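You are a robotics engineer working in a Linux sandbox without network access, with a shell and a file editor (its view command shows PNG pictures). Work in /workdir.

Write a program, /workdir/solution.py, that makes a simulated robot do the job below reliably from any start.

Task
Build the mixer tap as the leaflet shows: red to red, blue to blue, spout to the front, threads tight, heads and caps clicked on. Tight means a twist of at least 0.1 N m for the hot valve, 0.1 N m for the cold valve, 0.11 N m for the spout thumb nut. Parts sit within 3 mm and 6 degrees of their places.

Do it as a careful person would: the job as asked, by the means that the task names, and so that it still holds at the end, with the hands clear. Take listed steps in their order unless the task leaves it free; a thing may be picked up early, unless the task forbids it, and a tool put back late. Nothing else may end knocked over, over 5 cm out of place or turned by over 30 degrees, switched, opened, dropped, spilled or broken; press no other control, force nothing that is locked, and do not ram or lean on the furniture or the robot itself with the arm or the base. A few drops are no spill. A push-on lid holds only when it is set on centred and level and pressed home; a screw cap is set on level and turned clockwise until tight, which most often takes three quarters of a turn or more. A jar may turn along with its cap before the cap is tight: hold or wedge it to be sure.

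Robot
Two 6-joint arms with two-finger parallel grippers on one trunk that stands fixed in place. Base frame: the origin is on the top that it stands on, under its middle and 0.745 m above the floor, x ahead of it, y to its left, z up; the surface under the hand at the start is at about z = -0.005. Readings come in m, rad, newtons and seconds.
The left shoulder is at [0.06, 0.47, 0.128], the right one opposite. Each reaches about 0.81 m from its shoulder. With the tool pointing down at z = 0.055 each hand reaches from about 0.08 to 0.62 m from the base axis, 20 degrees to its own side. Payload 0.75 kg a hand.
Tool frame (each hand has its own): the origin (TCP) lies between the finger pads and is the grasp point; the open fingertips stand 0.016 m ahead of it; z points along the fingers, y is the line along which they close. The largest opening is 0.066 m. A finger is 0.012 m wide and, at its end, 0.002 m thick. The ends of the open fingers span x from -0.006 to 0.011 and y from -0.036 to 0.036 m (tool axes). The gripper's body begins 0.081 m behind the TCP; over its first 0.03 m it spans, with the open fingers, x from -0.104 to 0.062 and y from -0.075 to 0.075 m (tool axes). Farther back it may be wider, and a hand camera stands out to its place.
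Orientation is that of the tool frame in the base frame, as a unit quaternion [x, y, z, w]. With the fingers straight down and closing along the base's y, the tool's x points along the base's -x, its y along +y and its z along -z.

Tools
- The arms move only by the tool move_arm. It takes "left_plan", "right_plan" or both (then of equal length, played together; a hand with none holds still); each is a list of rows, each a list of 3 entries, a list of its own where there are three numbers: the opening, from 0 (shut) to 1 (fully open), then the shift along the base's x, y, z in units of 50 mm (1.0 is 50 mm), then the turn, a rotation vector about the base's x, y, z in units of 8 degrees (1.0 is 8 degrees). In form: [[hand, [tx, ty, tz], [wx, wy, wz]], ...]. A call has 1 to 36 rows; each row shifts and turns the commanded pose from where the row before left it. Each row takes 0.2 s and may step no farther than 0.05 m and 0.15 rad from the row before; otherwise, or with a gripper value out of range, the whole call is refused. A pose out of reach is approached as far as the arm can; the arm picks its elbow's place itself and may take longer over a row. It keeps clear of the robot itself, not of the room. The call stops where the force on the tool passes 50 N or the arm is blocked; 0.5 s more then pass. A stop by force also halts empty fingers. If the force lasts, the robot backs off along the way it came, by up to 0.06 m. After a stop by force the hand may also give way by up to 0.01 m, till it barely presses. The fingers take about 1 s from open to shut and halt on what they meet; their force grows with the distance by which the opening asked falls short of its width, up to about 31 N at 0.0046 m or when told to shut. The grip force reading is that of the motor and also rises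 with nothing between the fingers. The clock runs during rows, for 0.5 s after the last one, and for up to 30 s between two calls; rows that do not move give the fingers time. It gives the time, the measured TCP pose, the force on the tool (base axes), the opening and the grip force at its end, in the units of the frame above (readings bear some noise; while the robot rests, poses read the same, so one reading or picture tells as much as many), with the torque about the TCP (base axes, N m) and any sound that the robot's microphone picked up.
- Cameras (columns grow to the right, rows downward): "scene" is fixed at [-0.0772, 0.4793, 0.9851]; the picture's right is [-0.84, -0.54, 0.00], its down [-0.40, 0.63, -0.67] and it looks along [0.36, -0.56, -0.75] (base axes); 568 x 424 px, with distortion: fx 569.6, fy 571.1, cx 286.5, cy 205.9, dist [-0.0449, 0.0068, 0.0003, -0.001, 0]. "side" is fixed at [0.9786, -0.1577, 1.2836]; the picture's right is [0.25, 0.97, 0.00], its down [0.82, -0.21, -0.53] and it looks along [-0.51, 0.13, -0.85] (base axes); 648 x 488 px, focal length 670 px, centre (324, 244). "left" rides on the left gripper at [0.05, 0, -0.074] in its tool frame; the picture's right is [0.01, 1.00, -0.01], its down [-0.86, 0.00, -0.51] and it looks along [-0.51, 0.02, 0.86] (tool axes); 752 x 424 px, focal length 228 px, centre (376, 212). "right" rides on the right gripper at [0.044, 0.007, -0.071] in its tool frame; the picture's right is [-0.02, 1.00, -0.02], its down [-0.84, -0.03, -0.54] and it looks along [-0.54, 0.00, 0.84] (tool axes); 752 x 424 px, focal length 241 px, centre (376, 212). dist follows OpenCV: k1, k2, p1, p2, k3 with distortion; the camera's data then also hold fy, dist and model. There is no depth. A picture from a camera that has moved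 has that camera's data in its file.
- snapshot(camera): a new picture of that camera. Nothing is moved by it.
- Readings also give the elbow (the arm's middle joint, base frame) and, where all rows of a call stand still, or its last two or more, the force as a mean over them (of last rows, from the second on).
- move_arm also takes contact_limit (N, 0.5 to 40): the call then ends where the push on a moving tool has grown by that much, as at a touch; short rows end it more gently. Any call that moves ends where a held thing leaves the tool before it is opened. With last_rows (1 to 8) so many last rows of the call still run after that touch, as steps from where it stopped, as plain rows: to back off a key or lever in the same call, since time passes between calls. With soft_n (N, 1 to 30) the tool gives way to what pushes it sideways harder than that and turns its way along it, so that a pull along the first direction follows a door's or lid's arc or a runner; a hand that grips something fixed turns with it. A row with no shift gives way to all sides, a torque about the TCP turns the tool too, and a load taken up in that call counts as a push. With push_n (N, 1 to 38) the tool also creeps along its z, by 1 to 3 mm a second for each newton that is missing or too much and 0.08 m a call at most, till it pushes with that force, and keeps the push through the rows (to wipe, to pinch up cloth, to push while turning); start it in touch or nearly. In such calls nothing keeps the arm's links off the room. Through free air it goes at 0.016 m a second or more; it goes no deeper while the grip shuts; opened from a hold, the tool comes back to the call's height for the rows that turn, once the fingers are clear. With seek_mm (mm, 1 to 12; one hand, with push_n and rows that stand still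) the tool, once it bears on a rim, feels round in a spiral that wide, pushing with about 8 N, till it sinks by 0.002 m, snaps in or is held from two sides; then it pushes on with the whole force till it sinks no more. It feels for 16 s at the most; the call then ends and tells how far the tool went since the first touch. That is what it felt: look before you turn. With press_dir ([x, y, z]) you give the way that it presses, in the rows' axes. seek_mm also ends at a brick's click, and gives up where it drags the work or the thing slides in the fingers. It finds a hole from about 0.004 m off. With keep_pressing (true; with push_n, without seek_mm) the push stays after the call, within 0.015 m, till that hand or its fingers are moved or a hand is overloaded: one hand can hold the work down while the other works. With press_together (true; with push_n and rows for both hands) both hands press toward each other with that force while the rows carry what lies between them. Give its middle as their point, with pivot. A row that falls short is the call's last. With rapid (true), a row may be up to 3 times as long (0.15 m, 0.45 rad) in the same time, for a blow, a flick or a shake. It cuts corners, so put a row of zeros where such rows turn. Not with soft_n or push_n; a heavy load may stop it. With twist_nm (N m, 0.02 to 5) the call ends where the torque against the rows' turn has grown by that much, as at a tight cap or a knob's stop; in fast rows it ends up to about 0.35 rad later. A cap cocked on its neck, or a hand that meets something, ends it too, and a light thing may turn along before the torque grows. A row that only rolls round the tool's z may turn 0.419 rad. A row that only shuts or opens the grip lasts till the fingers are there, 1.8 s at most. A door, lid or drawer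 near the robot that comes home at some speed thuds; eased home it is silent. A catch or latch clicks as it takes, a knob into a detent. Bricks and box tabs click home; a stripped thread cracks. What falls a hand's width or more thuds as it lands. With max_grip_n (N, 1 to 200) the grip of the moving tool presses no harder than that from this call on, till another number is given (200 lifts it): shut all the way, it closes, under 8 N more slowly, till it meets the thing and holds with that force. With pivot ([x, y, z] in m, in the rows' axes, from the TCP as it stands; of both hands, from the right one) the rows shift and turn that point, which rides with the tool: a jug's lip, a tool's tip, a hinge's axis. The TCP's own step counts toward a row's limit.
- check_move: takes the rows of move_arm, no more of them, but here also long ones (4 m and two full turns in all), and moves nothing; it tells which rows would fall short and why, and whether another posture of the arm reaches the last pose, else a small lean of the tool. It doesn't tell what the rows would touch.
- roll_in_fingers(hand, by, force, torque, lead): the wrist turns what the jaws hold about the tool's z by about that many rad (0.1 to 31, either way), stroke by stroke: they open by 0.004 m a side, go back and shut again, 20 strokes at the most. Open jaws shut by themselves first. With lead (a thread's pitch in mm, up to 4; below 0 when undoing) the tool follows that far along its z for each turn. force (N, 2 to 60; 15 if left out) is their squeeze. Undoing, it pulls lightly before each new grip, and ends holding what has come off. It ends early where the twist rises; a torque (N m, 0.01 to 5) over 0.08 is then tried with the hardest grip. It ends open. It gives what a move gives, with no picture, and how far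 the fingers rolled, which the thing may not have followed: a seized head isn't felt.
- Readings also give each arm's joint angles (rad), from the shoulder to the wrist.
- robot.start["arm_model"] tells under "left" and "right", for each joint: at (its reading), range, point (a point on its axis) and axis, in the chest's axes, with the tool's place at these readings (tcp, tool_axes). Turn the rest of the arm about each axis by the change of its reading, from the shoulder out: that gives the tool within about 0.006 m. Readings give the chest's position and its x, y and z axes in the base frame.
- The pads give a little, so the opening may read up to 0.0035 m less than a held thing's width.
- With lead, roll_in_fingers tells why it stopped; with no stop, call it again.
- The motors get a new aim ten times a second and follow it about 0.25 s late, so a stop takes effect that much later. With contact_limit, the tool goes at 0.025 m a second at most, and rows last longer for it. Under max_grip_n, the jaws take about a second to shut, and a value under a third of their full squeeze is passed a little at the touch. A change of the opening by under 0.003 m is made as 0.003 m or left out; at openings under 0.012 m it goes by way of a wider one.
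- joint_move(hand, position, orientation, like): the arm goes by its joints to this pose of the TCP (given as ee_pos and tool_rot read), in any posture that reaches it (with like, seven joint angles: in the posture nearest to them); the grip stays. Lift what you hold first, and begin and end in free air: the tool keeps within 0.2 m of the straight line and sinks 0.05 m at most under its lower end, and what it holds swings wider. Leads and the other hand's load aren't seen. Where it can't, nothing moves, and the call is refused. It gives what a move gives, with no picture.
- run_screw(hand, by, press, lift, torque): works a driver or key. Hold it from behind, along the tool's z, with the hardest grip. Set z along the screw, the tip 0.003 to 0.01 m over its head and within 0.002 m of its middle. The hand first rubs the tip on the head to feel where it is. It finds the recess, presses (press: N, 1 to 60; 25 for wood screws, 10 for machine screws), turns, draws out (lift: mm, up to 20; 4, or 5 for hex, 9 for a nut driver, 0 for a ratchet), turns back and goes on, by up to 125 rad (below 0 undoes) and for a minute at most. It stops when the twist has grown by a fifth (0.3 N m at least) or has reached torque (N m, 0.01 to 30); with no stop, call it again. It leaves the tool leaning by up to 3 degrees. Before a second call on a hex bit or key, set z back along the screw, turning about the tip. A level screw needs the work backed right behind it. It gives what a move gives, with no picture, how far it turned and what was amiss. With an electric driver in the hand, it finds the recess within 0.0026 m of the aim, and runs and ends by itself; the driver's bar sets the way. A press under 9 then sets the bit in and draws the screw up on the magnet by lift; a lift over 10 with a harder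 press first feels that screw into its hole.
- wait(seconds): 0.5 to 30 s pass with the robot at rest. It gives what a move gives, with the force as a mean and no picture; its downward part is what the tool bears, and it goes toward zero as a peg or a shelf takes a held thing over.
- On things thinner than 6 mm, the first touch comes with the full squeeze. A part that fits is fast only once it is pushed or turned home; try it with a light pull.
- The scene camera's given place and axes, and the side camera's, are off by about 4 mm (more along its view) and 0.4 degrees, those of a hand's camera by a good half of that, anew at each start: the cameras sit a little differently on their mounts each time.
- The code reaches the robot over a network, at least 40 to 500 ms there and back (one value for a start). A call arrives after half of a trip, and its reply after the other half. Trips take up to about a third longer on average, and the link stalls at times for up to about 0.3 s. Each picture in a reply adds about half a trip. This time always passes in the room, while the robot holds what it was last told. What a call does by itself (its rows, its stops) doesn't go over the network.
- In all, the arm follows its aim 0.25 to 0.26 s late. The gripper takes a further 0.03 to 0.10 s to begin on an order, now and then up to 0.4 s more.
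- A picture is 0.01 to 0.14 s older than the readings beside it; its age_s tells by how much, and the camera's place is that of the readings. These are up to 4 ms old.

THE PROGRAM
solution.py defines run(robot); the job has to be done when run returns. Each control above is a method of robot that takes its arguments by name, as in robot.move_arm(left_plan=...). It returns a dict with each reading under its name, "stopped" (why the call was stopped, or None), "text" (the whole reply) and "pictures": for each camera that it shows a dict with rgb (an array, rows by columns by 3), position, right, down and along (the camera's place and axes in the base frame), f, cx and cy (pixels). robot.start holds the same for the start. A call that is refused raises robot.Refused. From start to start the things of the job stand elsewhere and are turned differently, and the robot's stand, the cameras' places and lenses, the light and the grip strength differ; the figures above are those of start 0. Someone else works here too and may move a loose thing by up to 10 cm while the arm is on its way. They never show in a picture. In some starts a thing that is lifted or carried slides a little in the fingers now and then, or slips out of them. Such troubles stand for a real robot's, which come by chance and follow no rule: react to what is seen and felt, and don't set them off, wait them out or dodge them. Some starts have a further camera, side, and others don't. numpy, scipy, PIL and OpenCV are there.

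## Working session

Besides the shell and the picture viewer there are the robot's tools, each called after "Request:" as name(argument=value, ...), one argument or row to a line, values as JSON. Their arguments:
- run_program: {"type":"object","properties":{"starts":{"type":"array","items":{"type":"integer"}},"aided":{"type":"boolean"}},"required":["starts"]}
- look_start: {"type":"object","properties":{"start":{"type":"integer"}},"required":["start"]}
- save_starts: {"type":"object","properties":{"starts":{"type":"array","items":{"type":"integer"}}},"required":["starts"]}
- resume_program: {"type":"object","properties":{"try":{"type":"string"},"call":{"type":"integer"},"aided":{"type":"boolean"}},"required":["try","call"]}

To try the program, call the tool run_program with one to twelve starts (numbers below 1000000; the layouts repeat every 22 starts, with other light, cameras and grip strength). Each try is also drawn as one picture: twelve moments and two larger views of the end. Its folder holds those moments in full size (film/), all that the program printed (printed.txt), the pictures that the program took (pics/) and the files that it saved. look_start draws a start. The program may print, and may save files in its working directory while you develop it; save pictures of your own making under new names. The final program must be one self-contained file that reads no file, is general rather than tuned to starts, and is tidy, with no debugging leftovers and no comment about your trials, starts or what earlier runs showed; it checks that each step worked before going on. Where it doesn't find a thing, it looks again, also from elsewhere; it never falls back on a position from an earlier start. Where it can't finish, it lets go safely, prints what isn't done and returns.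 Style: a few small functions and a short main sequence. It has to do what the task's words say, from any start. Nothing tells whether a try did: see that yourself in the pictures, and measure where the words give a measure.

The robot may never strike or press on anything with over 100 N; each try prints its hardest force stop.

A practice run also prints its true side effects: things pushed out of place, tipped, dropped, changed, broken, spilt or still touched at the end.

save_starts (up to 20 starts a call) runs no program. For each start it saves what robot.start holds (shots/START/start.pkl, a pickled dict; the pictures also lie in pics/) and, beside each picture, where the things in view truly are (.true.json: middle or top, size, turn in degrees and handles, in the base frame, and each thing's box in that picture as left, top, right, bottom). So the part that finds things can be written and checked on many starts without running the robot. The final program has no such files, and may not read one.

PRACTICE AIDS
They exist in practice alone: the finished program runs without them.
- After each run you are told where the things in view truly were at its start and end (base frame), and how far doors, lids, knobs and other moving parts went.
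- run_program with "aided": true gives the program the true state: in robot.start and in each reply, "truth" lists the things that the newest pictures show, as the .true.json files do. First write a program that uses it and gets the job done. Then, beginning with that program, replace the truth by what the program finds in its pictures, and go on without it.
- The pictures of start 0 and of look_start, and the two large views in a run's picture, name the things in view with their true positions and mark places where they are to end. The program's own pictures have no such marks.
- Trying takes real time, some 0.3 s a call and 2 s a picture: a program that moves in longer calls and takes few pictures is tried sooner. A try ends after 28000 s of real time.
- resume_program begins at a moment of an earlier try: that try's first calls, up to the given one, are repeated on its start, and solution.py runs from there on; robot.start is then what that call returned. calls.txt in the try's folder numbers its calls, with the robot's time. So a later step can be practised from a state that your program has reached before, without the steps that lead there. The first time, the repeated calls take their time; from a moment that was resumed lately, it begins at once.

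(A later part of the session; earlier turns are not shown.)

```bash
cd /workdir && cat src/40_arm.py src/50_bench.py
```

```text
# ---------------------------------------------------------------- arms

TIPS = 16.4                 # the tool's frame here lies at the fingertips, this far ahead of the TCP
UPPER, CRANK, FORE, HAND = np.hypot(60, 300), np.arctan2(60, 300), 300, 200 + TIPS
LOWEST = np.array([-3.0, -1.75, 0.42, -2.9, -1.75, -2.85])
HIGHEST = np.array([3.0, 1.17, 3.0, 2.9, 2.12, 2.85])
PARKED = np.array([0, -0.33, 1.6, 0, 1.87, 0])
DOWN = spin(Y, np.pi)
WIDE = 66
BLADE = np.array([(-3.3, -0.8, 1), (8.7, -0.8, 1), (8.7, 3, 1), (-23, 4.5, -55), (20, 4.5, -55), (20, 27, -55)])
KNUCKLE = np.array([(23, 8, -55), (23, 70, -52), (-25, 5, -70), (19, 70, -76), (-25, 70, -76)])
BODY = np.array([*product(range(-45, 41, 17), (-75, -60, -45, 45, 60, 75), (-97, -115, -135)),
                 *product(np.linspace(-104, 62, 11), range(-30, 31, 15), (-97, -135)),
                 *product((40, 62), (-20, 0, 20), (-85,)), *product((-25, 25), (-25, 25), range(-160, -260, -25))])


def forearm(side, q):
    return pose((60, 470 * side, 128), Z * q[0]) @ spin(Y, q[1]) @ pose((60, 0, 300), Y * q[2]) @ pose(Z * FORE)


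def fingertips(side, q):
    return forearm(side, q) @ spin(Z, q[3]) @ spin(Y, q[4]) @ pose(Z * HAND, Z * q[5])


def joints(side, T, like):
    """The joint angles for the fingertips' pose T in the base frame, with the wrist's posture nearest to `like`."""
    x, y, z = apply(T, -Z * HAND) - (60, 470 * side, 128)
    bend = np.arccos(np.clip((x * x + y * y + z * z - UPPER ** 2 - FORE ** 2) / (2 * UPPER * FORE), -1, 1))
    shoulder = np.arctan2(np.hypot(x, y), z) - np.arctan2(FORE * np.sin(bend), UPPER + FORE * np.cos(bend))
    q = [np.arctan2(y, x), shoulder - CRANK, bend + CRANK]
    R = inv(forearm(side, q)) @ T
    roll = like[3] + wrap(np.arctan2(R[1, 2], R[0, 2]) - like[3], np.pi)
    R = spin(Z, -roll) @ R
    return np.array([*q, roll, np.arctan2(R[0, 2], R[2, 2]), like[5] + wrap(np.arctan2(R[1, 0], R[1, 1]) - like[5])])


def gripper(opening):
    """Points on the outside of the fingers and the gripper's body."""
    finger = np.array([(x, opening / 2 + y, -z) for z in (0, 6, 13, 22, 33, 45, 58, 72)
                       for x in np.linspace(-2.3 - 0.3 * z, 7.7 + 0.2 * z, 3) for y in (1 + 0.2 * z, 2.4 + 0.45 * z)])
    return np.vstack([finger, finger * (1, -1, 1), BODY])


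def on_board(state, T):
    """A pose in the base frame, given in the board's; the state begins with the board's place, heading and size."""
    T = inv(pose(state[:3], Z * state[3])) @ T
    T[:3, 3] /= state[4]
    return T


class Arm:
    """One arm. Its joints read off by errors that the bench learns, and trail their aim by sag and friction."""
    OFFSET = np.array([0.02, 0.012, 0.015, 0.04, 0.04, 0.05])
    DRIFT = np.array([0.0015, 0.003, 0.004, 0.003, 0.003, 0.003])
    MOUNT = np.array([1.5, 1.5, 3, 0.004, 0.004, 0.004])
    SAG = np.array([0, 0.017, 0.008, 0, 0.001, 0])
    FRICTION = np.array([0.0045, 0.009, 0.007, 0.0025, 0.0025, 0.005])

    def __init__(self, bench, name, side):
        self.bench, self.name, self.side = bench, name, side
        self.offset, self.drift, self.shift = np.arange(18).reshape(3, 6) + (5 if side > 0 else 23)
        self.signs = np.array([-side, 1, 1, -side, 1, -side])
        self.sag, self.failures = self.SAG, []
        self.read(bench.robot.start)
        self.aim, self.seen, self.jaws, self.load, self.mount = self.q, self.q, WIDE, None, None

    def read(self, reply):
        """Takes the joints from a reply; the TCP's place is read more finely than they are."""
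        q = np.delete(reply[self.name + "_joint angles"], 2) * self.signs
        miss = apply(inv(fingertips(self.side, q)), np.array(reply[self.name + "_ee_pos"]) * 1000) + Z * TIPS
        self.q = q + np.linalg.pinv(slopes(lambda v: fingertips(self.side, v) @ pose(-Z * TIPS), q)[:3]) @ miss
        self.opening, self.reply = reply[self.name + "_opening"] * 1000, reply
        self.force, self.torque = np.array(reply[self.name + "_wrist_force"]), np.array(reply[self.name + "_ft_torque"])

    def call(self, control, **arguments):
        self.read(self.bench.call(control, **arguments))

    def frame(self, state, q):
        return fingertips(self.side, q + state[self.offset] + state[self.drift])

    def tool(self, q=None):
        return on_board(self.bench.state, self.frame(self.bench.state, self.q if q is None else q))

    def lens(self, state):
        return self.mount @ pose(*state[self.shift].reshape(2, 3))

    def solve(self, T, like=np.zeros(6)):
        state = self.bench.state
        T = pose(state[:3], Z * state[3]) @ pose(T[:3, 3] * (state[4] - 1)) @ T
        return joints(self.side, T, like) - state[self.offset] - state[self.drift]

    def reach(self, T, like):
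        """Like `solve`, but the tool leans outward where the arm is too short for it."""
        q = self.solve(T, like)
        for angle in np.arange(1, 60) * DEG:
            if q[2] > LOWEST[2]:
                break
            across = spin(Z, q[0] - self.bench.state[3])[:3, 1]
            q = self.solve(pose(T[:3, 3], -across * angle) @ pose(-T[:3, 3]) @ T, like)
        return np.clip(q, LOWEST - 0.1, HIGHEST + 0.05)

    def play(self, aims, **options):
        rows, last = [], fingertips(self.side, self.aim) @ pose(-Z * TIPS)
        for aim in aims:
            T = fingertips(self.side, aim) @ pose(-Z * TIPS)
            shift, turn = (T - last)[:3, 3] / 50, twist(T @ inv(last))[3:] / (8 * DEG)
            count = int(max(norm(shift), norm(turn))) + 1
            rows += [[float(self.jaws / WIDE), *np.round([shift / count, turn / count], 6).tolist()]] * count
            last = T
        for first in range(0, len(rows), 36):
            self.call("move_arm", **{self.name + "_plan": rows[first:first + 36]}, **options)
            if self.reply["stopped"]:
                self.aim = self.q - self.sag
                if "left the tool" not in self.reply["stopped"]:
                    raise Trouble(self.reply["stopped"])
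                return self.jump(aims[-1])  # soft parts cause this stop too
        self.aim = aims[-1]

    def jump(self, aim):
        """Goes to an aim by the joints, which also makes it known again after a stop."""
        T = fingertips(self.side, aim) @ pose(-Z * TIPS)
        try:
            self.call("joint_move", hand=self.name, position=(T[:3, 3] / 1000).tolist(),
                      orientation=Rotation.from_matrix(T[:3, :3]).as_quat().tolist(),
                      like=np.insert(aim * self.signs, 2, 0).tolist())
        except self.bench.robot.Refused:
            self.play(np.linspace(self.aim, aim, 16))
        self.aim = aim

    def note_sag(self, change, limit=0.018):
        self.sag = self.SAG + (self.sag + change - self.SAG).clip(-limit, limit)

    def follow(self, path, free=True):
        """Leads the joints along a path, making up for their sag and friction."""
        aims, way = [], np.zeros(6)
        for last, q in zip([self.q, *path], path):
            way = (way + (q - last) / 0.002).clip(-1, 1)
            aims.append(q - self.sag + way * self.FRICTION)
        self.play([*aims, aims[-1]])
        if free and np.abs(self.q - path[-1]).max() < 0.04:
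            self.note_sag(0.6 * (self.q - path[-1]))

    def glide(self, T, step=20, free=True):
        """Moves the tool straight to T and slows down at the end."""
        start, path = self.tool(), [self.q]
        change = twist(inv(start) @ T)
        count = int(max(norm(change[:3]) / step, norm(change[3:]) / 0.1)) + 1
        for share in (*np.arange(1, count) / count, 1 - 0.3 / count, 1):
            path.append(self.reach(start @ pose(*change.reshape(2, 3) * share), path[-1]))
        self.follow(path[1:], free)

    def nudge(self, shift, **options):
        """Shifts the aim without turning it, which the joints follow most smoothly."""
        shift, T = apply(spin(Z, self.bench.state[3]), shift), fingertips(self.side, self.aim)
        self.play([joints(self.side, pose(shift * share) @ T, self.aim) for share in (0.55, 0.85, 1)], **options)

    def inch(self, shift, free=True):
        """Moves the tool by a small shift; the aim goes farther, to take up the slack of friction."""
        J, before, order = np.kron(np.eye(2), self.tool()[:3, :3]) @ slopes(self.tool, self.q), self.q, shift
        slack = 0.75 * self.FRICTION
        for _ in range(12):
            strain = (self.aim + self.sag - self.q).clip(-slack, slack) + np.linalg.pinv(J)[:, :3] @ order
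            order = order + 0.6 * (shift - J[:3] @ (strain - strain.clip(-slack, slack)))
        self.nudge(order)
        strain = self.aim + self.sag - self.q
        moved = self.q - before - (self.q - before).clip(-0.001, 0.001)
        self.note_sag(free * ((strain + 3 * moved).clip(-self.FRICTION, self.FRICTION) - strain))

    def creep(self, goal, within, up=Z):
        """Goes down to a point in short steps and corrects sideways as it goes."""
        held_up = 0
        for _ in range(16):
            height = (self.tool()[:3, 3] - goal) @ up
            miss = goal + up * height - self.tool()[:3, 3]
            if held_up > 7 or -1.8 < height < 0.5 and norm(miss) < within:
                break
            drop = np.clip(height - 2 * max(norm(miss) - within, 0), min(height + 1, 0), 3)
            self.inch((0.65 * miss).clip(-2.5, 2.5) - up * drop)
            held_up = max(0, held_up + drop - 1.5 * abs((self.tool()[:3, 3] - goal) @ up - height))
            within += 0.03

    def sink(self, goal):
        """Goes down to a point, or until something holds the tool up; it yields sideways."""
        held_up = 0
        while held_up < 7 and self.tool()[2, 3] > goal[2] + 0.8:
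            miss = goal - self.tool()[:3, 3]
            self.inch(np.r_[0.5 * (miss - miss.clip(-0.7, 0.7))[:2], max(miss[2], -4)], free=False)
            held_up = max(0, held_up + self.tool()[2, 3] - goal[2] - max(0, -miss[2] - 4))

    def feel_round(self, goal):
        """Circles ever wider over a point with a light push down, till the tool drops into a hole."""
        T = self.tool()
        T[:2, 3] = goal[:2]
        for step in range(40):
            angles = (step + np.array([1, 2, 3]) / 3) * np.pi / 4
            self.follow([self.reach(pose(spin(Z, a)[:3, 0] * a / 5 - Z * 4.5) @ T, self.q) for a in angles], free=False)
            if self.tool()[2, 3] < T[2, 3] - 2:
                return True
        return False

    def insert(self, goal, enough):
        """Works the tool down to a point by feel, and tells whether it got near enough."""
        self.sink(goal)
        while self.tool()[2, 3] > goal[2] + enough and self.feel_round(goal):
            goal = np.r_[self.tool()[:2, 3], goal[2]]
            self.sink(goal)
        return self.tool()[2, 3] < goal[2] + enough

    def clearance(self, tools, bodies):
        points = gripper(self.opening) / self.bench.state[4]
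        if self.load:
            points = np.vstack([points, apply(self.load.in_hand, skin(self.load.shape))])
        return distance(apply(np.array(tools), points), bodies).min()

    def travel(self, q):
        """Goes to these joint angles over whatever stands in the way, and no higher than it must."""
        ends, bodies, ways = [(self.tool(), self.q), (self.tool(q), q)], self.bench.obstacles(self.load), []
        for height in range(int(min(260, *(T[2, 3] for T, _ in ends))), 280, 20):
            up, over = (self.reach(pose(Z * max(height - T[2, 3], 0)) @ T, like) for T, like in ends)
            tools = [self.tool(v) for v in np.linspace(up, over, int(np.abs(over - up).max() / 0.04) + 2)]
            ways.append((min(self.clearance(tools, bodies), 20) - 0.01 * height, up, over))
        _, up, over = max(ways, key=by_score)
        if self.tool(up)[2, 3] > self.tool()[2, 3] + 1:
            self.glide(self.tool(up))
        self.note_sag(0, 0.006)
        for between in np.linspace(self.q, over, int(np.abs(over - self.q).max() / 1.3) + 2)[1:]:
            self.jump(between - self.sag)
        self.glide(ends[1][0])

    def grip(self, opening, **options):
        """Moves the fingers, after taking the strain out of the joints."""
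        self.play([self.q - self.sag])
        self.jaws = opening
        self.play([self.aim] * 2, **options)

    def holds(self, part):
        return abs(self.opening / self.bench.state[4] - part.width) < 1.4 + 0.12 * part.width

    def look(self):
        """Takes a picture with the hand's camera and learns from it where the hand truly is."""
        picture = self.bench.call("snapshot", camera=self.name)["pictures"][self.name]
        view = View(picture, None)
        if self.mount is None:
            self.mount = inv(fingertips(self.side, self.q)) @ camera_pose(picture)
            self.bench.learn(View(picture, None), self.lens, [(finger_shape(WIDE + 0.2), pose())], [])
        miss = twist(inv(fingertips(self.side, self.q) @ self.mount) @ camera_pose(picture)) * (1, 1, 1, 500, 500, 500)
        J = slopes(lambda q: fingertips(self.side, q) @ self.mount, self.q).T * (1, 1, 1, 500, 500, 500)
        self.q = self.q + np.linalg.solve(J @ J.T + 2500 * np.eye(6), J @ miss)
        for hull, side in product((BLADE, KNUCKLE), (1, -1)):
            view.cover(apply(inv(self.lens(self.bench.state)), (hull + Y * self.opening / 2) * (1, side, 1)))
        self.bench.fade(self.drift, self.DRIFT, 0.95 * np.exp(-norm(self.q - self.seen)))
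        self.seen = self.q
        view.located = self.bench.learn(view, lambda state: on_board(state, self.frame(state, self.q) @ self.lens(state)),
                                        FIXED, self.bench.loose())
        return view


# ---------------------------------------------------------------- the bench

LOOKOUTS = [(-20, 120, -75), (-130, 200, -10), (-80, 300, -55), (60, 300, -120), (120, 200, -165)]  # x, y, degrees


def find_board(picture):
    """The board's place, heading and size, from the wood's colour in a fixed camera's picture; and how well it fits."""
    view = View(picture, camera_pose(picture))
    ground = np.moveaxis(np.mgrid[-100:720:4, -600:600:4, 7:8], 0, -1)[:, :, 0]
    warmth = view.sample(view.log @ WARM, ground)
    warmth = (warmth - np.median(warmth)).clip(0, 0.4).astype(np.float32) * view.sample(view.clear, ground)
    patch = np.moveaxis(np.mgrid[-220:221:4, -360:361:4, :1], 0, -1)[:, :, 0]
    found = []
    for turn, size in product(np.arange(-20, 21) * DEG, np.arange(0.9, 1.11, 0.02)):
        outline = floor(apply(spin(Z, -turn), patch) / (size + 0.005)).astype(np.float32)
        _, score, _, (column, row) = cv2.minMaxLoc(cv2.matchTemplate(warmth, outline, cv2.TM_CCOEFF_NORMED))
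        found.append((score, [*ground[row, column] - patch[0, 0], turn, size]))
    return max(found)


class Bench:
    """What is known of the board's pose, the arms' errors and the parts."""

    def __init__(self, robot, parts):
        self.robot, self.parts, self.sounds = robot, parts, ""
        self.arms = [Arm(self, "left", 1), Arm(self, "right", -1)]
        self.leaflet = pose((170, 0, -12), -Y * 55 * DEG)
        self.state = np.r_[0, 0, 0, 0, 1, np.zeros(36)]
        self.spread = np.diag(np.r_[10, 12, 5, DEG, 0.015, np.tile(np.r_[Arm.OFFSET, Arm.DRIFT, Arm.MOUNT], 2)] ** 2)

    def call(self, control, **arguments):
        reply = getattr(self.robot, control)(**arguments)
        self.sounds += reply["text"].partition("heard:")[2].partition("\n")[0]
        return reply

    def loose(self, but=None):
        return [(part.shape, part.pose) for part in self.parts if part.pose is not None and part is not but]

    def obstacles(self, but=None):
        robot = [(MAST, pose()), (PEDESTAL, pose((60, 470, 0))), (PEDESTAL, pose((60, -470, 0)))]
        pegs = [(PEG, pose(part.peg[:3, 3] * (1, 1, 0))) for part in self.parts if part.peg is not None]
        room = [(TABLE, pose()), (leaflet_shape(self.state[4]), self.leaflet)]
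        return [*FIXED, *room, *pegs, *[(shape, on_board(self.state, T)) for shape, T in robot], *self.loose(but)]

    def arms_out(self):
        return [arm for arm in self.arms if np.abs(arm.q - PARKED).max() > 0.15]

    def make_way(self, but=None):
        for arm in self.arms_out():
            if arm is not but:
                arm.travel(PARKED)

    def survey(self, stray):
        """Pictures of the whole bench, from places that differ each time by about `stray`."""
        views = []
        for arm in self.arms:
            self.make_way(arm)
            arm.jaws = WIDE
            for x, y, turn in RANDOM.normal(LOOKOUTS, stray):
                arm.travel(arm.reach(pose((x, y * arm.side, 200), Z * turn * DEG * arm.side) @ DOWN, PARKED))
                views.append(arm.look())
        views = [view for view in views if view.located]
        self.find_leaflet(views)
        return views

    def find_leaflet(self, views):
        best = self.leaflet[None]
        for share in (1, 0.5, 0.2, 0.08):
            steps = poses_of(RANDOM.normal(0, (20, 50, 0, 0, 0, 0.1), (3000, 6)) * share)
            poses = np.insert(steps @ best[RANDOM.integers(len(best), size=3000)], 1500, best[0], 0)
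            edges = [view.edges([(leaflet_shape(self.state[4]), best[0])], FIXED, best[0], 12) for view in views]
            scores = sum(view.scores(some, poses, 2) * len(some) for view, some in zip(views, edges) if len(some))
            best = poses[np.argsort(-scores)[:20]]
        self.leaflet = best[0]

    def fade(self, entries, size, kept):
        """Lets some entries of the state wander, as they do with an arm's posture."""
        self.state[entries] *= kept
        self.spread[entries] *= kept
        self.spread[:, entries] *= kept
        self.spread[entries, entries] += (1 - kept ** 2) * size ** 2

    def learn(self, view, camera, bodies, others):
        """Corrects the state so that the bodies, seen from camera(state), lie where the view shows them."""
        def trial(shove):
            P = self.spread + np.diag(np.r_[shove, shove, 0, shove / 300, np.zeros(37)] ** 2)
            found, information, quality = view.track(bodies, others, view.T, H @ P @ H.T)
            return quality - 0.027 * shove ** 0.5, found, information, P

        view.T, H, expected = camera(self.state), -slopes(camera, self.state), self.state
        quality, found, information, P = max(map(trial, (0.1, 5)), key=by_score)  # the board can slide
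        if quality < 0.45:
            quality, found, information, P = trial(20)
        if quality > 0.45:
            for _ in range(2):
                surprise = twist(inv(view.T) @ found @ inv(view.T) @ camera(self.state)) + H @ (self.state - expected)
                self.state = expected + P @ H.T @ np.linalg.solve(H @ P @ H.T, surprise)
            self.spread = kalman(self.state, P, H, surprise, information)[1]
            view.T = camera(self.state)
        return quality > 0.45
```

```bash
cd /workdir && cat src/60_parts.py src/80_main.py
```

```text
# ---------------------------------------------------------------- finding the parts

def all_ways(count, *turns):
    return [spin(Z, 2 * np.pi * way / count) @ turn for way in range(count) for turn in turns]


UPRIGHT = [pose()]
LEANING = all_ways(18, pose((-7.5, 0, 2), -Y * 33 * DEG))
ASKEW = all_ways(8, pose((-5, 0, -3), -Y * 13 * DEG))
LYING = all_ways(24, *(spin(Y, tilt * DEG) for tilt in (62, 88, 103)))
SPRAWLED = all_ways(36, spin(X, 90 * DEG), spin(Y, -13 * DEG), spin(X, -90 * DEG))
TIPPED = all_ways(4, *(spin(Y, tilt * DEG) for tilt in (20, 32, 44))) + LYING + [DOWN]  # first: off the board's edge


@dataclass(eq=False)
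class Part:
    name: str
    shape: Shape
    seat: np.ndarray            # its pose in the finished tap
    proud: float                # how far above that it is let go
    rise: float                 # how far above that it meets what guides it
    hold: float                 # the height on its axis at which it is gripped
    depth: float                # how far the fingertips reach beyond that
    width: float
    fasten: callable = None
    colour: tuple = None
    aside: float = 0            # how far off its axis it is gripped
    peg: np.ndarray = None      # its pose on the board's peg for it
    rests: list = field(default_factory=lambda: UPRIGHT)    # how it mostly lies
    falls: list = field(default_factory=lambda: TIPPED)     # how else it may
    pose: np.ndarray = None
    in_hand: np.ndarray = None
    wobble: float = 0           # by how many degrees in_hand may be off
    misses: list = field(default_factory=list)  # where it was looked for in vain

    def __post_init__(self):
        self.handle = np.array([self.aside, 0, self.hold])
        self.stands = self.rests is UPRIGHT and not self.aside
        self.gape = self.width + (9 if self.aside else 12)
        self.stops = self.rests[1::9] or UPRIGHT + LYING[1::9]  # how it can be put down

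    def lies_at(self, T, height):
        """Whether it lies on the axis of the pose T, within that height of it."""
        if self.pose is None or T is None:
            return False
        miss, play = inv(T) @ self.pose, 9 if self.aside else 5
        return bool(norm(miss[:2, 3]) < play and abs(miss[2, 3]) < height and lean(miss) < 2.4 * play * DEG)


def kit():
    """The parts in the leaflet's order."""
    def stack(name, colour, y):
        return [Part(name + " seal", SEAL, pose((0, y, 94.3)), 4.5, 0, 2, 4.5, 4.7, centre, aside=16.6,
                     peg=pose((-100, y / 0.9, 8)), falls=LEANING[::2]),
                Part(name + " valve", valve_shape(colour), pose((0, y, 83.4)), 5, 9, 25.5, 6, 28.5, tighten, colour, rests=LYING, falls=UPRIGHT),
                Part(name + " shroud", SHROUD, pose((0, y, 99.4)), 0, 26, 12, 7, 42),
                Part(name + " head", head_shape(colour), pose((0, y, 121.7)), 5.3, 17, 15, 8, 46, press, colour),
                Part(name + " cap", cap_shape(colour), pose((0, y, 148.7)), 1.3, 4, 11, 4, 20.5, press, colour)]

    return [*(part for pair in zip(stack("hot", RED, 90), stack("cold", BLUE, -90)) for part in pair),
            Part("bearing", BEARING, pose(Z * 89.6), 3, 42, 2.5, 4, 38, peg=pose((-50, -262, 8)), falls=LEANING[::2]),
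            Part("spout", SPOUT, pose(Z * 94.6), 0, 40, 26, 9, 36, swivel,
                 peg=pose((100, 64, 0.6), Z * 90 * DEG) @ spin(Y, -2 * DEG), rests=SPRAWLED, falls=[]),
            Part("thumb nut", NUT, pose(Z * 134.6), 7.5, 5, 8.5, 5.5, 32.5, tighten)]


def spots(bench, views, colour):
    """Places with that colour, or with edges all ways round, that no known thing accounts for; the clearest first."""
    ground = np.moveaxis(np.mgrid[-330.0:330:3, -480:480:3, :1], 0, -1).reshape(-1, 3)
    ground[:, 2] = floor(ground) + 12
    known, tensor, weights = bench.obstacles(), 0, 1e-6
    for view in views:
        shown = view.sample(cv2.erode(view.clear, np.ones((5, 5))), ground) > 0
        shown[shown] = ~hidden(ground[shown], view.T[:3, 3], known)
        weight = (shown * (200 / norm(ground - view.T[:3, 3], axis=1)) ** 4).reshape(220, -1)
        top = view.sample(cv2.GaussianBlur(view.log, (0, 0), 1), ground).reshape(220, -1, 3)
        dx, dy = np.gradient(top, axis=(0, 1))
        products = np.dstack([(a * b).sum(2) for a, b in ((dx, dx), (dx, dy), (dy, dy))])
        tensor += products / (products[..., ::2].sum(2, keepdims=True) + 0.015) * weight[..., None]
        tensor += (tinted(top, colour or ANY) * weight)[..., None] * (2, 0, 2)
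        weights += weight
    xx, xy, yy = cv2.split(cv2.GaussianBlur(tensor / (weights + 0.03)[..., None], (0, 0), 5))
    roundness = (xx + yy - np.hypot(xx - yy, 2 * xy)) / 2
    peaks = (roundness == cv2.dilate(roundness, np.ones((9, 9)))) & (roundness > 0.04)
    peaks = np.flatnonzero(peaks.ravel() & (distance(ground, known) > 1))
    return ground[peaks[np.argsort(-roundness.flat[peaks])[:16]]]


def nearest_views(views, place, known):
    """The views that show the ground round this place, the best first."""
    def worth(view):
        points = place + RING[::6] * 18
        shown = view.sample(view.clear, points) & ~hidden(points, view.T[:3, 3], known)
        return (shown.mean() - 0.5) / norm(view.T[:3, 3] - place) ** 2

    return sorted((view for view in views if worth(view) > 0), key=worth, reverse=True)


def refine(shape, T, spread, views, known):
    """The pose near T that fits all the views."""
    for view in views[::-1]:
        found, information, quality = view.track([(shape, T)], known, T, spread)
        if quality > 0.3:
            T, spread = found, inv(inv(spread) + information) + doubt(T, (0.5, 0.5, 0.5), [wobble(T) / 2] * 3)
    return T


def recognise(part, place, families, views, known):
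    """The best fit from each family of like poses round a place: how well the views bear it out, and the pose."""
    def likeness(poses, blur, others):
        T = poses[len(poses) // 2]
        scores = [view.scores(view.edges([(part.shape, T)], others, T), poses, blur) for view in views[:2]]
        scores += [view.overlaps(part.shape, part.colour, mask, poses) for view, mask in zip(views, masks)]
        return np.mean(scores, 0) * (1 - 0.09 * lean(T) * part.stands)

    views = nearest_views(views, place, known)[:3]
    masks = [view.paint(part.colour, place, known) for view in views[:2] if part.colour]
    if not views or masks and np.sum(masks) < 20:
        return []
    guesses = sorted((max(zip(likeness(poses, 2, []), poses), key=by_score) for poses in families), key=by_score)
    play = np.full(3, 1 if part.stands else 4)
    found = [refine(part.shape, T, doubt(T, (2, 2, 2), play * wobble(T)), views, known) for _, T in guesses[-8:]]
    trust = 0.75 ** sum(norm((miss - place)[:2]) < 25 for miss in part.misses)
    return [(trust * likeness(T[None], 1, known)[0], T) for T in found]


def on_its_foot(T):
    return lean(T) < 8 * DEG and abs(T[2, 3] - floor(T[:3, 3])) < 3.5


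def has_room(shape, T, known):
    points = apply(T, skin(shape))
    if lean(T) < 8 * DEG and not on_its_foot(T):
        return False
    return distance(points, known).min() > -4 and distance((points + points.mean(0)) / 2, known).min() > 0


def identify(bench, part, places, views, turns):
    """How well the part fits at best, resting at any of the places with any of the turns; and that pose."""
    known, fits = bench.obstacles(), [(0, None)]
    grid = poses_of(np.mgrid[-24:25:2.5, -24:25:2.5, :1, :1, :1, :1].reshape(6, -1).T)
    centred = pose(-Z * skin(part.shape).mean(0))
    for place in places[distance(places, known) > 1]:
        families = (resting(part.shape, grid @ pose(place) @ turn @ centred) for turn in turns)
        fits += [fit for fit in recognise(part, place, families, views, known) if has_room(part.shape, fit[1], known)]
    return max(fits, key=by_score)


def sort_out(bench, views):
    """Finds the parts that lie about. The plainest come first, so that they no longer mislead."""
    loose = [part for part in bench.parts if part.peg is None and part.pose is not part.seat]
    for part in loose:
        part.pose = None
    for enough, part in product((0.42, 0.33), sorted(loose, key=lambda part: (not part.colour, len(part.rests), -part.width))):
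        if part.pose is None:
            score, T = identify(bench, part, spots(bench, views, part.colour), views, part.rests)
            part.pose = T if score > enough else None
    shrouds = [part for part in loose if part.shape is SHROUD and part.pose is not None]
    for part, T in zip(shrouds, sorted((part.pose for part in shrouds), key=lambda T: -T[1, 3])):
        part.pose = T


def take_stock(bench):
    pictures = bench.robot.start["pictures"]
    bench.state[:5] = max(find_board(pictures[name]) for name in ("scene", "side") if name in pictures)[1]
    for part in bench.parts:
        part.pose = part.peg
    sort_out(bench, list(bench.survey(0)))


def search(bench, part):
    """Looks all over the bench for a part that is not where it was thought to be."""
    views = list(bench.survey(12))
    if len(part.misses) > 1:
        sort_out(bench, views)
    part.pose = None
    fits = [identify(bench, part, spots(bench, views, part.colour)[:3 + len(part.misses)], views, part.rests + part.falls)]
    for T, turns in ((part.peg, UPRIGHT + LEANING * bool(part.aside)), (pose(Z * part.proud) @ part.seat, UPRIGHT + ASKEW)):
        if T is not None:
            fits += recognise(part, apply(T, Z * (part.hold + 9)), (T @ turns)[:, None], views, bench.obstacles())
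    score, T = max(fits, key=by_score)
    if score < 0.15:
        raise Trouble("it is nowhere to be seen")
    part.pose = T


# ---------------------------------------------------------------- the job

def works(name, step, *arguments, tries=1):
    """Runs a step and tells whether it worked."""
    for _ in range(tries):
        try:
            step(*arguments)
            return True
        except Trouble as trouble:
            print(f"{name}: {trouble}")
    return False


def mount(bench, part):
    """Brings a part to its seat from wherever it is, and fastens it."""
    for _ in range(5):
        if part.lies_at(pose(Z * part.proud) @ part.seat, np.clip(part.rise - 4, 6, 12.5)):
            if part.fasten:
                part.fasten(bench, part)
            part.pose = part.seat
            return
        move(bench, part)
    raise Trouble("it does not stay on its seat")


def recover(bench, part):
    """Frees the hands after a failed step, and looks what has become of the part; if still held, it is put down."""
    for arm in bench.arms_out():
        arm.failures.append(arm.q)
        arm.note_sag(0, 0.006)
        arm.jump(arm.q - arm.sag)
        if arm.load and arm.holds(part):
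            place(arm, part, min(stops(bench, part), key=lambda T: stance(arm, part, T, part.in_hand, 10)[0] + 10 * lean(T)), 0)
        else:
            arm.load = None
            withdraw(arm)
            if part.pose is not None:
                arm.grip(WIDE)
                sight(arm, part, (3, 3, 3), 5)


def install(bench, part):
    for arm in bench.arms:
        arm.failures = []
    for attempt in range(9):
        if works(part.name, mount, bench, part):
            return True
        if not works(part.name, recover, bench, part, tries=4):
            break
        if attempt % 3 == 2:
            part.pose = None
    return False


def run(robot):
    bench = Bench(robot, kit())
    left = [*bench.parts, bench.parts[-2]]  # the nut may drag the spout along
    if works("first look", take_stock, bench, tries=3):
        while left and install(bench, left[0]):
            left.pop(0)
    works("clearing the hands", bench.make_way, tries=3)
    print("Not done: " + ", ".join(part.name for part in bench.parts if part in left) if left else "The tap is built.")
```

```bash
cd /workdir && cat src/70_work.py
```

```text
# ---------------------------------------------------------------- choosing arm and grasp

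def awkwardness(arm, T, rise, opening, bodies):
    """How badly the tool's pose T suits the arm, which comes down to it by `rise`; and the joint angles for it."""
    if T[2, 2] > 0.25:
        return np.inf, PARKED
    costs = []
    for roll in (-1.5, 1.5):
        q = arm.solve(T, PARKED + np.eye(6)[3] * roll)
        both = np.array([q, arm.solve(pose(Z * rise) @ T, q)])
        beyond = np.maximum(LOWEST + (0, 0, 0.1, 0, 0, 0) - both, both - HIGHEST).clip(0).sum()
        straight = 30 * (0.5 - np.abs(both[:, 4])).clip(0).max() + 10 * max(1 - q[2], 0) ** 2
        costs.append((150 * beyond + straight + 0.15 * (q[3] ** 2 + q[5] ** 2), q))
    cost, q = min(costs, key=by_score)
    if cost > 60:
        return 10 * cost, q
    points = gripper(opening) / arm.bench.state[4]
    gaps, back = distance(apply(T, points) + np.outer((0, 19, 38), Z)[:, None], bodies).min(0), -points[:, 2]
    cost += sum(4 * np.exp(-(norm(q - failure) / 0.5) ** 2) for failure in arm.failures)
    cost += 0.3 * np.exp(-gaps / (1.5 + 0.03 * back)).clip(0, 100).sum() + (0.06 * back - gaps).clip(0).max()
    return cost + (lean(T @ arm.mount @ DOWN) / (55 * DEG)) ** 2, q


def stance(arm, part, T, in_hand, rise):
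    """The best of the tool's poses round the axis of the part at T: its cost and joint angles."""
    bodies, options = arm.bench.obstacles(part), []
    for turn in [0] if part.shape.tubes or part.aside and lean(T) > 10 * DEG else range(0, 360, 15):
        tool = T @ spin(Z, turn * DEG) @ inv(in_hand)
        if part.aside or abs(tool[2, 1]) < 0.75:
            cost, q = awkwardness(arm, tool, rise, part.gape, bodies)
            options.append((cost + 30 * tool[2, 1] ** 2 * (not part.aside), q))
    return min(options, key=by_score, default=(np.inf, PARKED))


def grasps(part):
    """Poses of the part in the fingers that are worth trying."""
    if part.aside:
        upright = spin(Y, -0.65 * min(lean(part.pose), 33 * DEG))  # so that the inner finger clears the peg
        return [pose((2.5, 0, -part.depth), Z * turn * DEG) @ DOWN @ upright @ pose(-part.handle) for turn in (-90, 90)]
    poses = [pose((2.5, 0, -part.depth), Y * tilt * DEG) @ DOWN @ pose(-part.handle, Z * turn * DEG)
             for tilt in range(-170, 181, 10) if abs(abs(tilt) - lean(part.pose) / DEG) < 55
             for turn in range(0, 360 if part.shape.tubes else 1, 15)]
    return [T for T in poses if distance(gripper(part.width + 16), [(Shape(tubes=part.shape.tubes), T)]).min() > 6.5]


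def plan(bench, part, goal, rise):
    """The least awkward way to pick a part up and put it at the goal: cost, arm, grasp and the joint angles to pick with."""
    T, options = part.pose, [(np.inf, None, None, None)]
    if not part.shape.tubes:
        T = T @ spin(Z, np.arctan2(T[2, 1], T[2, 0])) if lean(T) > 10 * DEG else pose(T[:3, 3])
    for arm, in_hand in product(bench.arms, grasps(part)):
        cost, q = stance(arm, part, T, in_hand, 30)
        cost += 6 * abs(lean(DOWN @ in_hand) - lean(T)) / part.depth ** 0.5
        if cost < min(options, key=by_score)[0]:
            options.append((cost + stance(arm, part, goal, in_hand, rise + 10)[0], arm, in_hand, q))
    return min(options, key=by_score)


def stops(bench, part):
    """Some poses in which to put a part down on clear ground: between the arms, and to either side."""
    ground, known = np.mgrid[-330.0:130:10, -400:401:10, :1].reshape(3, -1).T, bench.obstacles(part)
    ground[:, 2] = floor(ground)
    level = np.ptp(floor(ground[:, None] + RING[::9] * 35), axis=1) == 0
    ground = ground[level & (distance(ground[:, None] + RING[::9] * 30 + Z * 30, known).min(1) > 29)]
    places = [ground[norm(ground - on_board(bench.state, pose(wish))[:3, 3], axis=1).argmin()]
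              for wish in ((130, 0, 0), (350, 250, 0), (350, -250, 0))]
    poses = [resting(part.shape, pose(place) @ turn @ pose(-Z * part.hold)) for place, turn in product(places, part.stops)]
    return [T for T in poses if has_room(part.shape, T, known)]


def route(bench, part):
    """Where to take a part next: to its seat or, if no one grasp serves for that, to a place to grip it anew."""
    seat = pose(Z * part.proud) @ part.seat
    cost, *how = plan(bench, part, seat, part.rise)
    options = [(cost + 15 * (part.stands and lean(part.pose) > 10 * DEG), *how, seat, part.rise)]
    for stop in stops(bench, part):
        toll, best = 3 + 4 * lean(stop), min(options, key=by_score)[0]
        cost, *how = plan(bench, part, stop, 0) if toll + 2 < best else [best]
        if toll + cost < best:
            options.append((toll + cost + plan(bench, replace(part, pose=stop), seat, part.rise)[0], *how, stop, 0))
    cost, *how = min(options, key=by_score)
    if cost > 150:
        part.pose = None
        raise Trouble("no hand can get at it")
    return how


# ---------------------------------------------------------------- handling the parts

def facing(T, like):
    """The pose T of a round part, spun about its axis to be most like another."""
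    return T @ spin(Z, heading(inv(T) @ like))


def wobble(T):
    """By how many degrees a part's pose may be off: one that stands upright is surely level."""
    return 0.3 if lean(T) < 6 * DEG else 2.5


def sight(arm, part, shifts, turn):
    """Looks at a part that the hand does not hold, and corrects its pose."""
    def trial(wider):
        found, _, quality = view.track([(part.shape, T)], others, T, doubt(T, shifts, [turn] * 3) * (1 + wider) ** 2)
        return quality - 0.08 * wider, found

    view, T, others = arm.look(), part.pose, arm.bench.obstacles(part)
    quality, part.pose = max(map(trial, [0, 1] * (2 + int(turn))), key=by_score)
    if quality < max(0.42 - 0.07 * len(part.misses), 0.25):
        part.pose, part.misses = None, [*part.misses, apply(T, skin(part.shape).mean(0))]
        raise Trouble("it is not where it should be")
    if part.stands and on_its_foot(part.pose):
        part.pose = pose(part.pose[:3, 3])


def approach(arm, part, in_hand, q, opening):
    """Brings the open fingers round a part."""
    def grasp():
        return (part.pose if part.shape.tubes else facing(part.pose, planned @ in_hand)) @ inv(in_hand)

    planned, turn = arm.tool(q), wobble(part.pose)
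    up = (Z - planned[:3, 1] * planned[2, 1]) / norm(planned[:2, 1])
    arm.bench.make_way(arm)
    arm.jaws = WIDE
    arm.travel(arm.reach(pose(Z * 20) @ planned @ pose(-Z * 35), q))
    sight(arm, part, (4, 4, 1), turn)
    arm.jaws = opening
    arm.glide(pose(up * 22) @ grasp())
    sight(arm, part, (1.5, 1.5, 0.7), turn / 2)
    arm.glide(pose(up * 8) @ grasp())
    if norm((arm.tool() - grasp())[:3, 3]) > 17:
        raise Trouble("something is in the hand's way")
    arm.creep(grasp()[:3, 3], 1, up)


def tip_up(bench, part):
    """Tips a seal up till it leans on its peg, which frees its wall; gripped across, it would squash once off the peg."""
    def option(arm, T):
        (before, q), (after, _) = (awkwardness(arm, T @ step @ inv(across), 30, 52, bodies) for step in (pose(), way[-1]))
        return before + after + min(stance(arm, part, T @ way[-1], wall, 30)[0] for wall in grasps(part)), arm, q

    across, bodies = pose((2.5, 0, -3)) @ DOWN, bench.obstacles(part)
    way = [pose((-slide, 0, lift), -Y * angle * DEG) for angle, slide, lift in
           ((8, -0.3, 2.5), (16, 0.5, 5), (22, 2.3, 6), (25, 6.2, 5.5), (32, 8.5, 2.8), (32, 4.5, 1.8))]
    _, arm, q = min((option(arm, part.peg @ spin(Z, turn * DEG)) for arm in bench.arms for turn in range(0, 360, 15)), key=by_score)
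    approach(arm, part, across, q, 52)
    arm.grip(0, max_grip_n=200)
    tool, start = arm.tool(), facing(part.peg, arm.tool() @ across)
    for step in way:
        arm.glide(start @ step @ inv(start) @ tool, free=False)
    part.pose = arm.tool() @ inv(tool) @ start
    withdraw(arm)
    sight(arm, part, (3, 3, 1.5), 7)


def pick(arm, part, in_hand):
    arm.grip(0, max_grip_n=200)
    if not arm.holds(part):
        raise Trouble("the fingers missed it")
    start = arm.tool()
    part.in_hand = inv(start) @ (part.pose if part.shape.tubes else facing(part.pose, start @ in_hand))
    part.in_hand[1, 3] += apply(in_hand - part.in_hand, part.handle)[1]
    on_peg, part.wobble = part.lies_at(part.peg, 4), wobble(part.pose)
    arm.load, arm.bench.sounds, part.pose, part.misses = part, "", None, []
    for _ in range(4 * on_peg):
        arm.inch(np.r_[0.6 * (start - arm.tool())[:2, 3], 3])
    arm.glide(pose(Z * 45) @ start, 6)


def inspect(arm, part, shift=1, slides=(0, 3)):
    """Looks how the part sits in the fingers, where it may have slid."""
    def trial(slide):
        turns = part.wobble * shift + (part.wobble + 1) * slide * np.array([bool(part.aside), 1, 0])
        spread = doubt(part.in_hand, (shift + slide, 0.4, shift + slide), turns)
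        found, _, quality = view.track([(part.shape, T)], [], T @ pose(part.handle), spread)
        return quality - 0.03 * slide, inv(arm.tool()) @ found @ pose(-part.handle)

    if not arm.holds(part):
        raise Trouble("it left the fingers")
    view = arm.look()
    T = arm.tool() @ part.in_hand
    part.in_hand = max((0.3, part.in_hand), *map(trial, slides), key=by_score)[1]


def place(arm, part, goal, rise):
    """Carries the held part to the goal, the last `rise` of the way down by feel."""
    def over(height):
        return pose(Z * height) @ (goal if part.shape.tubes else facing(goal, planned @ part.in_hand)) @ inv(part.in_hand)

    def down_to(height):
        return goal[:3, 3] + Z * height - arm.tool()[:3, :3] @ part.in_hand[:3, 3]

    inspect(arm, part)
    q = stance(arm, part, goal, part.in_hand, rise + 10)[1]
    planned = arm.tool(q)
    arm.travel(arm.reach(over(rise + 35), q))
    for enough in np.add(np.clip(rise - 5, 2.5, 10.5) if rise else 9, (0, 0.7, 1.4)):
        inspect(arm, part)
        arm.glide(over(rise + 14))
        arm.creep(down_to(rise + 6), 1.5)
        inspect(arm, part, 0.5, [0])
        arm.creep(down_to(rise + 1), 0.5)
        if arm.insert(down_to(0), enough):
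            return let_go(arm, part)
        arm.glide(over(rise + 20), free=False)
    raise Trouble("it does not go in")


def let_go(arm, part):
    part.pose, arm.load = arm.tool() @ part.in_hand, None
    height = part.pose[2, 3]
    withdraw(arm)
    sight(arm, part, (2, 2, 3), 3)
    part.pose[2, 3] = min(part.pose[2, 3], height)


def withdraw(arm):
    arm.grip(min(WIDE, arm.opening + 16))
    arm.glide(pose(Z * 20) @ arm.tool() @ pose(-Z * 20), free=False)


def move(bench, part):
    """Brings a part one step nearer to its seat."""
    if part.pose is None:
        search(bench, part)
    elif part.aside and part.lies_at(part.peg, 4):
        tip_up(bench, part)
    else:
        arm, in_hand, q, goal, rise = route(bench, part)
        approach(arm, part, in_hand, q, part.gape)
        pick(arm, part, in_hand)
        place(arm, part, goal, rise)


# ---------------------------------------------------------------- fastening

def hover(bench, part, height, roll, opening):
    """Brings the fingertips of the nearer arm down to a height on the axis of a part's seat."""
    T = pose(part.seat[:3, 3] + Z * height) @ DOWN
    arm = max(bench.arms, key=lambda arm: arm.solve(T, PARKED)[2])
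    T = T @ spin(Z, roll - arm.solve(T, PARKED)[5])
    bench.make_way(arm)
    arm.jaws = opening
    arm.travel(arm.reach(pose(Z * (part.proud + 25)) @ T, PARKED))
    arm.look()
    descend(arm, T)
    return arm, T


def descend(arm, T):
    arm.glide(pose(Z * 7) @ T)
    if not arm.look().located:
        raise Trouble("the tap is not where it was")
    arm.creep(T[:3, 3], 1)


def bear_on(bench, part, opening, force):
    """Presses on a part till it snaps or the force is reached, and feels whether it is down on its seat."""
    top = skin(part.shape)[:, 2].max()
    arm, T = hover(bench, part, top + part.proud + 2, 0, opening)
    heard = bench.sounds.count("snap")
    for _ in range(30):
        arm.nudge(-Z * 3)
        if bench.sounds.count("snap") > heard or arm.force[2] > force or norm(arm.force) > 45:
            break
    height = arm.tool()[2, 3] - top - part.seat[2, 3]
    arm.glide(pose(Z * 25) @ T, free=False)
    return height


def press(bench, part):
    """Presses a part till it clicks; if it stays high, it is set on anew for the next try."""
    for _ in range(2):
        height = bear_on(bench, part, max(part.width - 24, 6), 44)
        if "snap" in bench.sounds.rpartition("pop")[2] and abs(height) < 3:
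            return
    if height > 3:
        move(bench, part)
    raise Trouble("it did not click home")


def centre(bench, part):
    """Brings a seal over its collar by closing the fingers on the equally wide port below it, and presses it down."""
    for roll in (-0.8, 0.8):
        arm, _ = hover(bench, part, -2.5, roll, 58)
        arm.grip(33 * bench.state[4], max_grip_n=8)
        if arm.opening > 39.8 * bench.state[4]:
            arm.inch(Z * 5, free=False)
            raise Trouble("it hung over the port's edge and was drawn up")
        withdraw(arm)
    if abs(bear_on(bench, part, 30.5 * bench.state[4], 22)) > 2.5:
        raise Trouble("it is not down on the port")


def tighten(bench, part):
    """Screws a part in stroke by stroke, till two strokes running end well above the twist that counts as tight."""
    def turn(angle):
        arm.play([arm.aim + np.eye(6)[5] * angle * share / 3 for share in (1, 2, 3)])
        torques.append(arm.torque[2])
        return arm.torque[2] - np.median(torques)

    arm, T = hover(bench, part, part.hold + 6, -2.5, part.width + 18)
    torques, tight = [], 0
    for _ in range(6):
        turn(0.06)  # with open fingers, this reads the wrist's own friction
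    for stroke in range(18):
        descend(arm, T @ pose(Z * min(5 + stroke / 2, 8.5), Z * 0.36))
        start = arm.q
        arm.grip(0, max_grip_n=200)
        if not arm.holds(part):
            raise Trouble("it is not on its thread")
        tight = tight + 1 if any(turn(0.08 if tight else 0.28) > 0.18 for _ in range(15)) else 0
        arm.grip(part.width + 18)
        arm.follow(np.linspace(arm.q, arm.reach(pose(Z * 9) @ arm.tool(start), start), 17)[1:])
        if tight == 2:
            withdraw(arm)
            if bear_on(bench, part, 0, 18) > 3.5:
                raise Trouble("it jams above its seat")
            return
    raise Trouble("it does not get tight")


def bearing_of(arm, part):
    """Looks which way the seated spout points."""
    def likeness(angle):
        T = part.seat @ spin(Z, angle)
        edges = view.edges([(Shape(tubes=part.shape.tubes), T)], others, T)
        return view.scores(edges, T[None], 1)[0] * len(edges) ** 0.5

    view, others = arm.look(), arm.bench.obstacles(part)
    angle = max(np.arange(-72, 72, 0.5) * DEG, key=likeness)
    if likeness(angle) < 4.8:
        raise Trouble("its tube is not to be seen")
    return angle


def swivel(bench, part):
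    """Leads the spout to the front by its tube."""
    def option(arm, T, angle):
        (before, q), (after, _) = (awkwardness(arm, spin(Z, way) @ T, 40, 34, bench.obstacles(part)) for way in (angle, 0))
        return before + after, arm, q, T

    def over_tube(shares, angle):
        forks = [part.seat @ pose(BEND[1] + share * (BEND[2] - BEND[1]) - Z * 7, Z * turn) @ DOWN
                 for share in shares for turn in (0, np.pi)]
        _, arm, q, T = min((option(arm, T, angle) for arm in bench.arms for T in forks), key=by_score)
        bench.make_way(arm)
        arm.jaws = WIDE
        arm.travel(arm.reach(pose(Z * 45, Z * angle) @ T, q))
        return arm, T

    for _ in range(4):
        angle = bearing_of(over_tube([0.2], 0)[0], part)
        if abs(angle) < 2.7 * DEG:
            return
        part.pose = part.seat @ spin(Z, angle)
        arm, T = over_tube([0.2, 0.55, 0.9], angle)
        arm.jaws = 34
        descend(arm, spin(Z, angle) @ T)
        arm.grip(20)
        for way in np.linspace(angle, 0, int(abs(angle) / 0.15) + 3)[1:]:
            arm.glide(spin(Z, way) @ T, free=False)
        arm.creep(T[:3, 3] + Y * np.sign(angle), 0.7)
        part.pose = part.seat
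        withdraw(arm)
    raise Trouble("it does not point to the front")
```

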